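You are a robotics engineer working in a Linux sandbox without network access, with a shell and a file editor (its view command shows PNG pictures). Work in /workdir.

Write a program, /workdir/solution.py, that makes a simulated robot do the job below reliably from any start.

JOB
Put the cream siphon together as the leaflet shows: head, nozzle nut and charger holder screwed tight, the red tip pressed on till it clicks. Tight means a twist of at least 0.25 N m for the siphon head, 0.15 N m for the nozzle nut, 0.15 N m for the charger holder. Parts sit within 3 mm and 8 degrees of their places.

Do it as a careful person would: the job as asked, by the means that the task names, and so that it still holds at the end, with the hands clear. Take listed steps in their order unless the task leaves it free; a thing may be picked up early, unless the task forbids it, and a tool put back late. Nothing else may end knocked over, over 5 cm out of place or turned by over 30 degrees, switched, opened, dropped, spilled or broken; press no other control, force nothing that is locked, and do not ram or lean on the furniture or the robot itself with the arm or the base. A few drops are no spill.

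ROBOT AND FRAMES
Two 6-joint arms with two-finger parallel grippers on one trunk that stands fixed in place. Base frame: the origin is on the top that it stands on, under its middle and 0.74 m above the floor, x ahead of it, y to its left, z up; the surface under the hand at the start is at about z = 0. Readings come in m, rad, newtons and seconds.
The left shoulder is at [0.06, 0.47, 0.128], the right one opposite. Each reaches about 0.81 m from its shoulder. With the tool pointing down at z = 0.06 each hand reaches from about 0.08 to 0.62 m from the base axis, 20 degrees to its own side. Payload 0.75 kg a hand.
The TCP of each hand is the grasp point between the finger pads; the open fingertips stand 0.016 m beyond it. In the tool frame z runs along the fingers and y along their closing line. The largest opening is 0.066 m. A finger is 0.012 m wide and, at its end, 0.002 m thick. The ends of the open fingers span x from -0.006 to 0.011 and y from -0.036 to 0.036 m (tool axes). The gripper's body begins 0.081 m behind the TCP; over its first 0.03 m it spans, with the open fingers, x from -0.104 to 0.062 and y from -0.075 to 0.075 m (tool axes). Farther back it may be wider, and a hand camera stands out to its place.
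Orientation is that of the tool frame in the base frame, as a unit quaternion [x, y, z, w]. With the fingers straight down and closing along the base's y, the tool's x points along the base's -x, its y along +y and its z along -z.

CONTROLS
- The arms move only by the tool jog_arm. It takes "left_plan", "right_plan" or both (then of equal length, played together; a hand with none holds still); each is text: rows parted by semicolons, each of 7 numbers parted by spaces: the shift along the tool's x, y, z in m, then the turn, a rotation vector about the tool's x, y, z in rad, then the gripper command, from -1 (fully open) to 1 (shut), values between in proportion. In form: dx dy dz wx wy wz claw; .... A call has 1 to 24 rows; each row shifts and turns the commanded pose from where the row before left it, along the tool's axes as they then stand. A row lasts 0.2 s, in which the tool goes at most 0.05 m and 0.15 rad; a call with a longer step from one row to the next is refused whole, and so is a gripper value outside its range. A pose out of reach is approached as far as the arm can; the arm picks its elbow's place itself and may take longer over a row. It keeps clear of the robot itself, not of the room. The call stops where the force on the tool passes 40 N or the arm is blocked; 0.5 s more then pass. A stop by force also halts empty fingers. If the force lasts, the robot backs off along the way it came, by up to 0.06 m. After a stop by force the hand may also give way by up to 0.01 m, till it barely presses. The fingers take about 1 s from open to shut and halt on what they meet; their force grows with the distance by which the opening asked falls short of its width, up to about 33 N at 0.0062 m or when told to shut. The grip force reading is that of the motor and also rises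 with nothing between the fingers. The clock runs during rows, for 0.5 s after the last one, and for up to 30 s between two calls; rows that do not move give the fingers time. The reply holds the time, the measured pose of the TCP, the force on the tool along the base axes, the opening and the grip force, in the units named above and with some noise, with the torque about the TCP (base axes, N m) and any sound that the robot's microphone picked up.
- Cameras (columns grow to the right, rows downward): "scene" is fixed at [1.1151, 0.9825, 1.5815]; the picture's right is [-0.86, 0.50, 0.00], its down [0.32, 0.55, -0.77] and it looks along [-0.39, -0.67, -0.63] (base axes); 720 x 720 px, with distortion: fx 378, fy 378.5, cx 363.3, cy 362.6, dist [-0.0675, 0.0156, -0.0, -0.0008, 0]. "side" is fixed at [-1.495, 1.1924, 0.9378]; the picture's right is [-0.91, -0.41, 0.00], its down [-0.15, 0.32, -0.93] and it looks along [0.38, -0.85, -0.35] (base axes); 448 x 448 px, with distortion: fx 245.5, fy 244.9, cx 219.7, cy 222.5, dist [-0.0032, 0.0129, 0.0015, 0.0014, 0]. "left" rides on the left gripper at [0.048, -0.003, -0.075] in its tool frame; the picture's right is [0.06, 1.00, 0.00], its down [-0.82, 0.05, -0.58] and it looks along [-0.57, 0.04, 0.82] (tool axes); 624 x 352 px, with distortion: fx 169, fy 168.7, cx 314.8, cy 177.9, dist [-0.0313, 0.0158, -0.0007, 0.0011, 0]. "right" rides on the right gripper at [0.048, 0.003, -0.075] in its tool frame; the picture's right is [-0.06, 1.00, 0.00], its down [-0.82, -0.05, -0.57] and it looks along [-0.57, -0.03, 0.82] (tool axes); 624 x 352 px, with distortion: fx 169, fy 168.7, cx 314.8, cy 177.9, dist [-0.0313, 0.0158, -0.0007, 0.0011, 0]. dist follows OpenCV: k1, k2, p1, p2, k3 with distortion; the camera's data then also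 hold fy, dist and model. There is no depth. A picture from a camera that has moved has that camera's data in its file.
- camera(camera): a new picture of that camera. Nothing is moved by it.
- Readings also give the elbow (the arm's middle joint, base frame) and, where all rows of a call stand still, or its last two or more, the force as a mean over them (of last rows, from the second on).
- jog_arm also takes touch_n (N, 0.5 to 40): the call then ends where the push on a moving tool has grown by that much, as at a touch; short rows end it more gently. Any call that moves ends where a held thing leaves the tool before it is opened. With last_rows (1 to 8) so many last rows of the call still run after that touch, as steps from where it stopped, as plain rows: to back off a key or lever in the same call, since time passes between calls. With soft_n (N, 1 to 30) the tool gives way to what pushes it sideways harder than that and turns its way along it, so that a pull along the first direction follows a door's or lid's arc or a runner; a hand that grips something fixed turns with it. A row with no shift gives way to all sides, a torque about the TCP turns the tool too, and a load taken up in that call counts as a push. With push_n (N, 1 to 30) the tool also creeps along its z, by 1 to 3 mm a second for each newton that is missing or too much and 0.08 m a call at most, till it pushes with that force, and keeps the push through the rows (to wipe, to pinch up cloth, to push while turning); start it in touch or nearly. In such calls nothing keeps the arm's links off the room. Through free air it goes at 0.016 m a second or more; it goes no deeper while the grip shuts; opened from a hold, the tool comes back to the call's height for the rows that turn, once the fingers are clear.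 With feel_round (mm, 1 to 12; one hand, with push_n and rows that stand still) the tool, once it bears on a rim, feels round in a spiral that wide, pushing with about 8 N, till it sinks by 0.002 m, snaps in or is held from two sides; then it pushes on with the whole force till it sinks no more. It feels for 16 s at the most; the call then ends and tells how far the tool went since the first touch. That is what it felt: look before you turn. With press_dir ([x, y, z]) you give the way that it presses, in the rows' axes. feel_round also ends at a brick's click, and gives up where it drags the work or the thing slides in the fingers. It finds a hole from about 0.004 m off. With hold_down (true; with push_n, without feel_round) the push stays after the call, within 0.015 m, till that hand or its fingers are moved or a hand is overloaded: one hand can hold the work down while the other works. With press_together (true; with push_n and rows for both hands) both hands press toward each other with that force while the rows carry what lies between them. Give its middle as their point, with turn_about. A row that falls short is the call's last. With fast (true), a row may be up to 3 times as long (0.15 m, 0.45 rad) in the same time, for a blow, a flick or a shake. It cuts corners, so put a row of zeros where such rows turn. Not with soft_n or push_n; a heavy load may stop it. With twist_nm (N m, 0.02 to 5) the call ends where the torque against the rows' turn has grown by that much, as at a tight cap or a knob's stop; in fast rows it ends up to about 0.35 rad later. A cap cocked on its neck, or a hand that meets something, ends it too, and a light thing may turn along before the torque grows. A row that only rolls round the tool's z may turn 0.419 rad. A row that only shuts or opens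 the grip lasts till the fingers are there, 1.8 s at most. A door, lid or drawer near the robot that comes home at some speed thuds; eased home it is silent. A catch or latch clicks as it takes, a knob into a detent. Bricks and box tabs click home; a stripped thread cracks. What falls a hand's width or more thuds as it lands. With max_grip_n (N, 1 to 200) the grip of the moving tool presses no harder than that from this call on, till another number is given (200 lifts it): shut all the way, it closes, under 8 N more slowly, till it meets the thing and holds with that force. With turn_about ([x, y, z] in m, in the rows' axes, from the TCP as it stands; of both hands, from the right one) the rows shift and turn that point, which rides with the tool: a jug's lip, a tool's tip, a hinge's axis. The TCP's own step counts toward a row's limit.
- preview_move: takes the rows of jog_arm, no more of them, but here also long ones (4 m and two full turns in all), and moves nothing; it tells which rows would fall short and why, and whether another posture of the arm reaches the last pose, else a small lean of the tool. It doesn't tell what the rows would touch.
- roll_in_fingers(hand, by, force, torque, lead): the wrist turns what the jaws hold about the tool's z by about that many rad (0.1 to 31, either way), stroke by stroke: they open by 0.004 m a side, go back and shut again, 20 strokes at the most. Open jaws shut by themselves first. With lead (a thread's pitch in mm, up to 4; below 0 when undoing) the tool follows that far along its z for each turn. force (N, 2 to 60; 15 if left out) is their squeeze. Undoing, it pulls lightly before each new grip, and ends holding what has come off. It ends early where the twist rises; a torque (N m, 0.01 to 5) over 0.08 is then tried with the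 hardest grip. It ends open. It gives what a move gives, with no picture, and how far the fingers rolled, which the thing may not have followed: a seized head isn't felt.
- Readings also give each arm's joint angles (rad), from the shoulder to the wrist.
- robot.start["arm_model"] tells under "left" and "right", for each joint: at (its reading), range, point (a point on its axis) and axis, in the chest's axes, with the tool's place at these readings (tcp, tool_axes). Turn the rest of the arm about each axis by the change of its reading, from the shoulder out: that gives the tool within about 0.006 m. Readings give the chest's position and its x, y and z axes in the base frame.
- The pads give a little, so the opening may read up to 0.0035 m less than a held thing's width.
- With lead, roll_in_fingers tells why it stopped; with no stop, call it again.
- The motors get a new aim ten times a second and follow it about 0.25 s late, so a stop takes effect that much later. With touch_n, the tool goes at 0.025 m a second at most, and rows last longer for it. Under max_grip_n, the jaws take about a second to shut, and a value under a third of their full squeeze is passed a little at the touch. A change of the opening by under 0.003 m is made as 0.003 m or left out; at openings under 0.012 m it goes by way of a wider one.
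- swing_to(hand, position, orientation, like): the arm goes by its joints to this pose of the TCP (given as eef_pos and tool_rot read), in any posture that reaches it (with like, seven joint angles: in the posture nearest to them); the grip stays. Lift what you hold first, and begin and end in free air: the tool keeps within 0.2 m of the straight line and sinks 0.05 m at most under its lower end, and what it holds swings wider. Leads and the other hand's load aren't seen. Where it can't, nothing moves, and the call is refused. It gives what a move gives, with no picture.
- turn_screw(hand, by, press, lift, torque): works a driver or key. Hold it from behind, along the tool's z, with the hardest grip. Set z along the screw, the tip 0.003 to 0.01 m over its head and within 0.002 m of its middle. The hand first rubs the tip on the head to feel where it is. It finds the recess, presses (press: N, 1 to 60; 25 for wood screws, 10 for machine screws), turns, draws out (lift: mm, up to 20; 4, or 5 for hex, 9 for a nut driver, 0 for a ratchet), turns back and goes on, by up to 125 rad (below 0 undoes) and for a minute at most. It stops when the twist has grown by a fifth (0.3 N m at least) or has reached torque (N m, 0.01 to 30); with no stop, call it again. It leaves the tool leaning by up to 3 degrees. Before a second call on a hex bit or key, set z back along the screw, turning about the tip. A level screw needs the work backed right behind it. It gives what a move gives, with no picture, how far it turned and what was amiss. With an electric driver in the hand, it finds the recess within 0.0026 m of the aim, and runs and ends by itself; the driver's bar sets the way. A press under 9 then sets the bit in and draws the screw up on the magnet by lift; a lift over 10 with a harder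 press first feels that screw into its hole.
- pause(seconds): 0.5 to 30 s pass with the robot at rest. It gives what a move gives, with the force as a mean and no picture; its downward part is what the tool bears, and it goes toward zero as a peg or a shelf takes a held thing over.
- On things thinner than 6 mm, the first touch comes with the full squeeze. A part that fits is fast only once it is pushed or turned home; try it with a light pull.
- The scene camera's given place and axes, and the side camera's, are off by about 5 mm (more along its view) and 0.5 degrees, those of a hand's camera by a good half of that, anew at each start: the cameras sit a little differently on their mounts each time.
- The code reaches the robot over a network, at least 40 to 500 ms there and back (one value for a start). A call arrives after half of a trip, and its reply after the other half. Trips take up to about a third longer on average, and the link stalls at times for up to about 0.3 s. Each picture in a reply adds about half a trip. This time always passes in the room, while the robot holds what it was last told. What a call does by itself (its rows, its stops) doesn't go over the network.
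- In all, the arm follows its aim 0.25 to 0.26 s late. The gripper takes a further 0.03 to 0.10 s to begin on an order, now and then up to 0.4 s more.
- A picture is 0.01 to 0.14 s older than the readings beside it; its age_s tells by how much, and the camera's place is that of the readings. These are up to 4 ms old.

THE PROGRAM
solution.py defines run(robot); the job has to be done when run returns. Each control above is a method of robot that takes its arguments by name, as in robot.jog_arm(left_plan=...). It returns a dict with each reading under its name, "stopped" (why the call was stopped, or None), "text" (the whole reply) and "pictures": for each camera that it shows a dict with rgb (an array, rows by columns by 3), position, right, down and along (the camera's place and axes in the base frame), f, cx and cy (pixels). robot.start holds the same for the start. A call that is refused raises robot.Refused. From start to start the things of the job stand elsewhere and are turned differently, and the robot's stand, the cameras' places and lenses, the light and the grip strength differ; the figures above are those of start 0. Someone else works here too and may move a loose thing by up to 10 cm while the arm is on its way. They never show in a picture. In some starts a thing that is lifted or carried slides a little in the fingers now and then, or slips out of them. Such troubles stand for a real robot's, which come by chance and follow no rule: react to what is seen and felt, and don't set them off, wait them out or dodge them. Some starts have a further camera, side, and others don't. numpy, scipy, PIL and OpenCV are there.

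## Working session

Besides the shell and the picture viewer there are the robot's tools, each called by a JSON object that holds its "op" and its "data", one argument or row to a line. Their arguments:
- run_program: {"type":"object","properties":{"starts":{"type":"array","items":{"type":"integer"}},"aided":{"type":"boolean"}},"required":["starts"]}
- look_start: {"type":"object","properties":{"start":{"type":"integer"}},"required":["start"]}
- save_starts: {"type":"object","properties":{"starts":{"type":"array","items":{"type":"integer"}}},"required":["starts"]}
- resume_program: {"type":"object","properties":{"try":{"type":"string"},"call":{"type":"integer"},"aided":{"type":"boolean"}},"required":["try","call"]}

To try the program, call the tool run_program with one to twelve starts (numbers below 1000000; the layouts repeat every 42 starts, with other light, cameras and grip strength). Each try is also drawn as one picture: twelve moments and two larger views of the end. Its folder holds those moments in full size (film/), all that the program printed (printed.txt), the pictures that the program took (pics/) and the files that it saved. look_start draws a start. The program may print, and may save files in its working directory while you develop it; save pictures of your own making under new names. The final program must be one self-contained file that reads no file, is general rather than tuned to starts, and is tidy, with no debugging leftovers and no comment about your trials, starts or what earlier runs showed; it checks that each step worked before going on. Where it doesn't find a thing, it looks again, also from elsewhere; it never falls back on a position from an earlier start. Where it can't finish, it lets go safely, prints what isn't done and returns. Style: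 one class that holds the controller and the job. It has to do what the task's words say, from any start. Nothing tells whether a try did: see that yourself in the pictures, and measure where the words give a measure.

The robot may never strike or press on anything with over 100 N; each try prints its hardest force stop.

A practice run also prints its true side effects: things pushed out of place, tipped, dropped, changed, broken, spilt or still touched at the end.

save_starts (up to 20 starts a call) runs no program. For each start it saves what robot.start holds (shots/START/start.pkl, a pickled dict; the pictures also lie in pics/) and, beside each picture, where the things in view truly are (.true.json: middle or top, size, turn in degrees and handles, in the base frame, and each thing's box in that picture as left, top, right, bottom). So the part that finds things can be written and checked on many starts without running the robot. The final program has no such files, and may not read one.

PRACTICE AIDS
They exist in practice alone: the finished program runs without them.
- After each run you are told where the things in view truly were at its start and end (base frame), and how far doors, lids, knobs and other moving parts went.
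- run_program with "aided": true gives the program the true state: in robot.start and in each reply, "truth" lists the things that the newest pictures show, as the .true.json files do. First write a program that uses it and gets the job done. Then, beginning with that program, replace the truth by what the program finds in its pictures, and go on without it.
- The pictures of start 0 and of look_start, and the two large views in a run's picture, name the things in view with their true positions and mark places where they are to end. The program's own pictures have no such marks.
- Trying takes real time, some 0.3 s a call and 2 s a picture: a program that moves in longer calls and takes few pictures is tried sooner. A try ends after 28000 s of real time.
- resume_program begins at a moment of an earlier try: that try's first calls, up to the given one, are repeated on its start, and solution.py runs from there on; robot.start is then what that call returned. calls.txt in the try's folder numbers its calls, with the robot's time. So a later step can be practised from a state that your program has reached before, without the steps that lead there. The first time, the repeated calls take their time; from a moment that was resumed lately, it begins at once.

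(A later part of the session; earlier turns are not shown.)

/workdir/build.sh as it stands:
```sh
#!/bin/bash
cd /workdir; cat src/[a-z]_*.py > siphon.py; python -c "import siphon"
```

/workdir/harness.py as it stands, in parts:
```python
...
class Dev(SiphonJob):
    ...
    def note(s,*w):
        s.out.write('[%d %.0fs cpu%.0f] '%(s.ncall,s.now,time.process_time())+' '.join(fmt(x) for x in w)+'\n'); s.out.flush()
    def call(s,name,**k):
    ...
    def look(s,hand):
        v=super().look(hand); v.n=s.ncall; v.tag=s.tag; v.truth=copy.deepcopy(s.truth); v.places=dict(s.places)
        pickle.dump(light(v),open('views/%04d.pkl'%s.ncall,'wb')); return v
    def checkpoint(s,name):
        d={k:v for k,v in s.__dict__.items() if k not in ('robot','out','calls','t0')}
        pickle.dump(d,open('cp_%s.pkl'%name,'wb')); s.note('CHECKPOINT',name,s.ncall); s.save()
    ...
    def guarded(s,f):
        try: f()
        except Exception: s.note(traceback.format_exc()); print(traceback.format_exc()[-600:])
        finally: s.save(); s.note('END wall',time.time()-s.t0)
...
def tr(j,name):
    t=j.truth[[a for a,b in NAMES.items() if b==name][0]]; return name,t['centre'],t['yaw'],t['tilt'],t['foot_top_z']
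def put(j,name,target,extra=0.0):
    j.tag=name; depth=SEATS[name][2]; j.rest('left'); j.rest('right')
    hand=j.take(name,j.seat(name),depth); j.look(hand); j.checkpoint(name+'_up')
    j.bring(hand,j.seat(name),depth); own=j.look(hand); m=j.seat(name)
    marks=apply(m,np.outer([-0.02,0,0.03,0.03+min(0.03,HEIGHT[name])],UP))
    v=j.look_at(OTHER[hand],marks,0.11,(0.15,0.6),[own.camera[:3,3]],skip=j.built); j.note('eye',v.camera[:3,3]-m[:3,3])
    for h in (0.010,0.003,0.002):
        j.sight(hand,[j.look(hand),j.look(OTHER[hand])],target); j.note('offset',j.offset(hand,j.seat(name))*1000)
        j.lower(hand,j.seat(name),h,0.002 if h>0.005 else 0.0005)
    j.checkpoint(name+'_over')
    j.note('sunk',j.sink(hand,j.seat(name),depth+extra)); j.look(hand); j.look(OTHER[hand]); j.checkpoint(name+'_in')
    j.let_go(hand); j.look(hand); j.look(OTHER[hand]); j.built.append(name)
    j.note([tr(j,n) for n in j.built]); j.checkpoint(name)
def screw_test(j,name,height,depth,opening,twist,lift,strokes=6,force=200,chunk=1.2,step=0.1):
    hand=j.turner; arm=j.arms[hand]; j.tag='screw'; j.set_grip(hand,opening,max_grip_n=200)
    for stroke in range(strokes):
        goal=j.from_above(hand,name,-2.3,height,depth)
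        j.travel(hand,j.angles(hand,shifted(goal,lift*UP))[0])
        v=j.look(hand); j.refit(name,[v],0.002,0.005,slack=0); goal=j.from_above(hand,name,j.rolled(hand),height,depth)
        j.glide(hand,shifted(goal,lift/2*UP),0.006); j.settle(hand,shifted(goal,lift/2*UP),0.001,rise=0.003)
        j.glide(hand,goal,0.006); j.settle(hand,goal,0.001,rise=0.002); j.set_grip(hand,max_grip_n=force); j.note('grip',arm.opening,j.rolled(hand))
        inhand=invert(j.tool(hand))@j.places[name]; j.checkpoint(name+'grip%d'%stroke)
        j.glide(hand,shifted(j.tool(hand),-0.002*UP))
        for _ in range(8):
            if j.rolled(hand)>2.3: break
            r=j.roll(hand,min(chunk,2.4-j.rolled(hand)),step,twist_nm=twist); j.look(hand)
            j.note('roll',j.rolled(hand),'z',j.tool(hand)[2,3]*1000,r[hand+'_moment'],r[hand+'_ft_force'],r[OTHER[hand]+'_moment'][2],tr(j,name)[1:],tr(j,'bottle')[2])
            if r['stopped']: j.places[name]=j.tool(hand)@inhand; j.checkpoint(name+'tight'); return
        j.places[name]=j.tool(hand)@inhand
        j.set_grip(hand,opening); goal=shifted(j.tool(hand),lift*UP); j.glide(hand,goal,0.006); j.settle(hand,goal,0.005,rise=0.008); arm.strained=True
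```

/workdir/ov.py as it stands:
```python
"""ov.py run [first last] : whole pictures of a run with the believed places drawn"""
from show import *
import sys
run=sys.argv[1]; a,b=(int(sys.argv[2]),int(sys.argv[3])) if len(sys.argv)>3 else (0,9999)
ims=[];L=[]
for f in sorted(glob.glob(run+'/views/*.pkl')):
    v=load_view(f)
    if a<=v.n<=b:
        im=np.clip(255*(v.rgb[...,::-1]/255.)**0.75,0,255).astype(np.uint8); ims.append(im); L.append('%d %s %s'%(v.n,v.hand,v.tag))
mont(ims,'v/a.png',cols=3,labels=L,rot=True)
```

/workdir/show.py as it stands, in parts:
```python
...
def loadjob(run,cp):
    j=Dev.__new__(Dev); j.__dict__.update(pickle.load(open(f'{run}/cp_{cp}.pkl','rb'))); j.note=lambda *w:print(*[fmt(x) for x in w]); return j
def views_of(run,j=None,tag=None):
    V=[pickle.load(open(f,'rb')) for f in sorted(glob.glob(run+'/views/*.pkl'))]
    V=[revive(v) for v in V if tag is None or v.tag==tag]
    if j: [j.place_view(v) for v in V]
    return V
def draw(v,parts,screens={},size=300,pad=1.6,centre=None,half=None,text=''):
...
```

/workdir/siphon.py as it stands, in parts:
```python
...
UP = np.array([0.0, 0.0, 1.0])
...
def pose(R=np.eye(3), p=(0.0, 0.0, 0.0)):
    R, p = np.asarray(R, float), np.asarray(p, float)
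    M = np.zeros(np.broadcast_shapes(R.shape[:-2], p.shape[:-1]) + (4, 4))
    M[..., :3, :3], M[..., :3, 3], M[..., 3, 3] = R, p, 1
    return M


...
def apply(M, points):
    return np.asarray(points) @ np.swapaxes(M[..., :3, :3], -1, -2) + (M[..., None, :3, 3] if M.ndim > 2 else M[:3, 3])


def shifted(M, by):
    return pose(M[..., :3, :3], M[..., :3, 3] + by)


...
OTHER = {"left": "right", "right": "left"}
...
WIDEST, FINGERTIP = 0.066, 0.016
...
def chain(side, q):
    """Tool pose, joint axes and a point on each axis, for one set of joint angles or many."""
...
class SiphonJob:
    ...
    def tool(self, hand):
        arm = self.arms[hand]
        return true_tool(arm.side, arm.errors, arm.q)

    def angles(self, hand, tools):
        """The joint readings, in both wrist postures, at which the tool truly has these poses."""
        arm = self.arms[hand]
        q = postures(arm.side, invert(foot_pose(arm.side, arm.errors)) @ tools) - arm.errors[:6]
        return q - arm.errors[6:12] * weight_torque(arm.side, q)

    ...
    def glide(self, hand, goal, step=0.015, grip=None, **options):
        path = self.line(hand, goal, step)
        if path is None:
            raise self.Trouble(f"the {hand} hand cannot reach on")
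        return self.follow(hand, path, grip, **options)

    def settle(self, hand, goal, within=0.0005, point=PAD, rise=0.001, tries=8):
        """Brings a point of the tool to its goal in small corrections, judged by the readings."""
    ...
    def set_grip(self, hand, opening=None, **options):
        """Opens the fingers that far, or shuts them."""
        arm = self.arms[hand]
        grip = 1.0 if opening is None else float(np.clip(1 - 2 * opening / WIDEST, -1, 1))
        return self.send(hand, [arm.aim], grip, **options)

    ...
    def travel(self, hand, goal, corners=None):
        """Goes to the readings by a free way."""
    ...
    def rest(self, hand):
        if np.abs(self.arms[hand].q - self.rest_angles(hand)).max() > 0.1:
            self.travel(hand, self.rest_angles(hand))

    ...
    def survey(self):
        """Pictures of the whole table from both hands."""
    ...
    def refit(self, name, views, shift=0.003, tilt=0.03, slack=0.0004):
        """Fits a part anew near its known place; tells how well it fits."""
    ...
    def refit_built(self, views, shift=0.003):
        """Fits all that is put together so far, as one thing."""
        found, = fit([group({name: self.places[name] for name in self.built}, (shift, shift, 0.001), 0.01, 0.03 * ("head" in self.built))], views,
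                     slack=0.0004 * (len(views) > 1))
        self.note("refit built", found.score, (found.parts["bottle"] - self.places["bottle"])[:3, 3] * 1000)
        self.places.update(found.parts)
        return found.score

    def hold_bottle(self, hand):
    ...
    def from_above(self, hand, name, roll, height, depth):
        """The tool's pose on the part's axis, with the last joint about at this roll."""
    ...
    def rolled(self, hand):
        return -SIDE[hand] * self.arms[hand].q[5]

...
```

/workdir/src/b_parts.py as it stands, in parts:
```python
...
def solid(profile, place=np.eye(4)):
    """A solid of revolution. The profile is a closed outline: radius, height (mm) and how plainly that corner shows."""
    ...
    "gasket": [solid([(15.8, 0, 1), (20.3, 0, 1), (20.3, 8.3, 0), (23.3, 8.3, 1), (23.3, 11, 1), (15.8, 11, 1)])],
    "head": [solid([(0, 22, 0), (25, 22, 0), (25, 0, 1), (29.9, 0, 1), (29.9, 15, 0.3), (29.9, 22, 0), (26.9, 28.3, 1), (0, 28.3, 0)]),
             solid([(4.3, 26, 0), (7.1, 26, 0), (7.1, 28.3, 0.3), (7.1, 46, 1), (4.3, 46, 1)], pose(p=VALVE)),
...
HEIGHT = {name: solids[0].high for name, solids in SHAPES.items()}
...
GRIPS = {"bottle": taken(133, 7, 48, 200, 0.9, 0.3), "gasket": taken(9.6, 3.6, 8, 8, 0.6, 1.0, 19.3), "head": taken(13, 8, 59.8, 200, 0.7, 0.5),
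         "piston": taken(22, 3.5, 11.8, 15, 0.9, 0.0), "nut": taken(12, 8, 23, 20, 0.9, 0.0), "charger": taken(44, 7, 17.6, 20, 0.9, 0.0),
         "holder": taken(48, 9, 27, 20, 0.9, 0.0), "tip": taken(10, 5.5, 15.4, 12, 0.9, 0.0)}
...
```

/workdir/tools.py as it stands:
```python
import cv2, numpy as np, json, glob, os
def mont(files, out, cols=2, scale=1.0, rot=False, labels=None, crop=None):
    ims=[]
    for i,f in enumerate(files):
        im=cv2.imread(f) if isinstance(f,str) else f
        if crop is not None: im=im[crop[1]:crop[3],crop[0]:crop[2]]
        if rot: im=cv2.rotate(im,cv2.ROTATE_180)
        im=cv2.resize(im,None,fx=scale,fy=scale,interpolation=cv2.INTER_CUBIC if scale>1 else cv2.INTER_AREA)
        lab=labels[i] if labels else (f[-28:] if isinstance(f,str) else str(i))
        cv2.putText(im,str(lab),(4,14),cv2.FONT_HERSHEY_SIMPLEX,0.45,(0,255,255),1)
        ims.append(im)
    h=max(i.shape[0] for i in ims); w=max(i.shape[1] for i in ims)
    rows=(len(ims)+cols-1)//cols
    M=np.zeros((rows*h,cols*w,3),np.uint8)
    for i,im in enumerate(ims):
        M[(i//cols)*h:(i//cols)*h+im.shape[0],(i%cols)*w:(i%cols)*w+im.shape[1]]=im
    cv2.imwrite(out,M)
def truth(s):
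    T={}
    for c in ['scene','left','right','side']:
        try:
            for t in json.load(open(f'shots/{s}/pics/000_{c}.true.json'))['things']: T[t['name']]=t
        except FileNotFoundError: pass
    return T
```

View /workdir/start0/pics/000_scene.png

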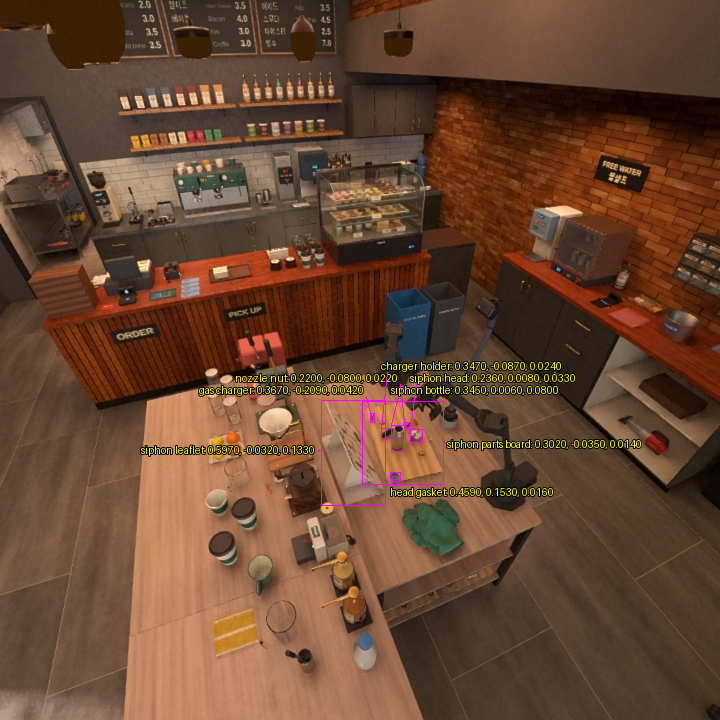

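```bash
cd /workdir; python - <<'E'
import re
s=open('harness.py').read()
s=s.replace("""def screw_test(j,name,height,depth,opening,twist,lift,strokes=6,force=200,chunk=1.2,step=0.1):
    hand=j.turner; arm=j.arms[hand]; j.tag='screw'; j.set_grip(hand,opening,max_grip_n=200)
    for stroke in range(strokes):
        goal=j.from_above(hand,name,-2.3,height,depth)
        j.travel(hand,j.angles(hand,shifted(goal,lift*UP))[0])
        v=j.look(hand); j.refit(name,[v],0.002,0.005,slack=0); goal=j.from_above(hand,name,j.rolled(hand),height,depth)
        j.glide(hand,shifted(goal,lift/2*UP),0.006); j.settle(hand,shifted(goal,lift/2*UP),0.001,rise=0.003)
        j.glide(hand,goal,0.006); j.settle(hand,goal,0.001,rise=0.002); j.set_grip(hand,max_grip_n=force); j.note('grip',arm.opening,j.rolled(hand))
""","""def screw_test(j,name,height,depth,opening,twist,lift,strokes=6,force=200,chunk=1.2,step=0.1,gripped=False):
    hand=j.turner; arm=j.arms[hand]; j.tag='screw'
    if not gripped: j.set_grip(hand,opening,max_grip_n=200)
    for stroke in range(strokes):
      if not (gripped and stroke==0):
        goal=j.from_above(hand,name,-2.3,height,depth)
        j.travel(hand,j.angles(hand,shifted(goal,lift*UP))[0])
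        v=j.look(hand); j.refit(name,[v],0.002,0.005,slack=0); goal=j.from_above(hand,name,j.rolled(hand),height,depth)
        j.glide(hand,shifted(goal,lift/2*UP),0.006); j.settle(hand,shifted(goal,lift/2*UP),0.001,rise=0.003)
        j.glide(hand,goal,0.006); j.settle(hand,goal,0.001,rise=0.002); j.set_grip(hand,max_grip_n=force); j.note('grip',arm.opening,j.rolled(hand))
      if 1:
""")
open('harness.py','w').write(s)
E
cat > solution.py <<'E'
import sys; sys.path.insert(0,'/workdir')
from harness import *
def run(robot):
    j=Dev(robot,'/workdir/runs/014_start0/cp_headgrip3.pkl')
    def job():
        screw_test(j,'head',0.015,0.008,WIDEST,0.4,0.045,6,gripped=True)
    j.guarded(job)
E
tail -3 runs/014_start0/calls.txt; grep -n "^312\|^ *312" runs/014_start0/calls.txt | cut -c1-200
```

```text
323 623.5 s camera
324 625.0 s jog_arm
325 627.5 s jog_arm
312:312 604.9 s jog_arm
```

{"op": "resume_program", "data": {
  "try": "014_start0",
  "call": 312,
  "aided": true
}}

```text
start 0: the program ran to its end; ended at 649 s after 23 calls; force stops 0; side effects: cream bottle is still touched; cream head is still touched; picture: runs/015_start0/film.png
truly, at the start (base frame, m): siphon bottle middle [0.345, 0.006, 0.08], turned 127.0 degrees; head gasket middle [0.459, 0.153, 0.016], turned -120.0 degrees; valve piston middle [0.177, 0.066, 0.013], turned 128.0 degrees; gas charger middle [0.367, -0.209, 0.042], turned -59.0 degrees; siphon head middle [0.236, 0.008, 0.033], turned -165.0 degrees; nozzle nut middle [0.22, -0.08, 0.022], turned -169.0 degrees; charger holder middle [0.347, -0.087, 0.024], turned -78.0 degrees; tulip tip middle [0.17, -0.073, 0.019], turned -107.0 degrees; siphon parts board middle [0.302, -0.035, 0.014], turned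 -106.0 degrees; siphon leaflet middle [0.597, -0.032, 0.133], turned -100.0 degrees
truly, at the end (base frame, m): siphon bottle middle [0.313, 0.138, 0.08], turned 125.0 degrees; gas charger middle [0.367, -0.209, 0.042], turned -59.0 degrees; siphon head middle [0.322, 0.135, 0.161], turned 159.0 degrees; charger holder middle [0.348, -0.091, 0.023], turned -81.0 degrees; siphon parts board middle [0.303, -0.035, 0.014], turned -106.0 degrees; siphon leaflet middle [0.597, -0.032, 0.133], turned -100.0 degrees; green staff t-shirt middle [0.458, 0.451, 0.04], its own corners (two of the hem, then the upper outer ends) [[0.504, 0.334, 0.002], [0.343, 0.486, 0.002], [0.345, 0.468, 0.019], [0.51, 0.444, 0.001]], the middle of its top edge [0.395, 0.518, 0.011], 14% lying open
```

```bash
cd /workdir; cat runs/015_start0/log.txt | grep -v settle | cut -c1-260 | head -70
```

```text
[312 605s cpu1] CHECKPOINT headgrip0 312
[315 609s cpu1] roll -1.506 z 162.8 [0.35, 0.28, 0.09] [2.9, -2.2, 5.4] -0.08 ([0.309, 0.129, 0.162], 67.0, 0, [0.139, 0.185]) 128
[317 613s cpu1] roll -0.3004 z 162.5 [-0.14, 0.33, 0.07] [3.7, -3.5, 8.7] -0.02 ([0.303, 0.138, 0.162], -2.0, 0, [0.139, 0.185]) 128
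[319 617s cpu1] roll 0.9002 z 162 [0.09, 0.39, 0.05] [1.6, 0.3, 5.8] -0.07 ([0.31, 0.148, 0.161], -70.0, 0, [0.138, 0.185]) 128
[321 621s cpu1] roll 2.097 z 161.8 [0.11, 0.06, 0.08] [0.3, 0.7, 3.2] -0.01 ([0.321, 0.145, 0.161], -139.0, 0, [0.138, 0.184]) 128
[323 623s cpu1] roll 2.396 z 161.7 [-0.24, 0.1, 0.07] [2.3, 0.4, 2.2] 0.02 ([0.323, 0.142, 0.161], -156.0, 0, [0.138, 0.184]) 128
[329 638s cpu1] refit head 0.6353 [-0.3291  1.2887 -0.2336]
[332 644s cpu1] grip 0.0588 -1.916
[332 644s cpu1] CHECKPOINT headgrip1 332
[334 648s cpu1] STOPPED jog_arm stopped in row 10 (left hand): the torque grew by the amount asked; the commanded pose is now the measured one
[335 648s cpu1] roll -1.118 z 161.4 [-0.26, -0.16, -0.44] [-1.6, 1.7, -1.2] 0.34 ([0.322, 0.135, 0.161], 159.0, 0, [0.138, 0.184]) 125
[335 648s cpu1] CHECKPOINT headtight 335
[335 648s cpu1] END wall 185.4
```

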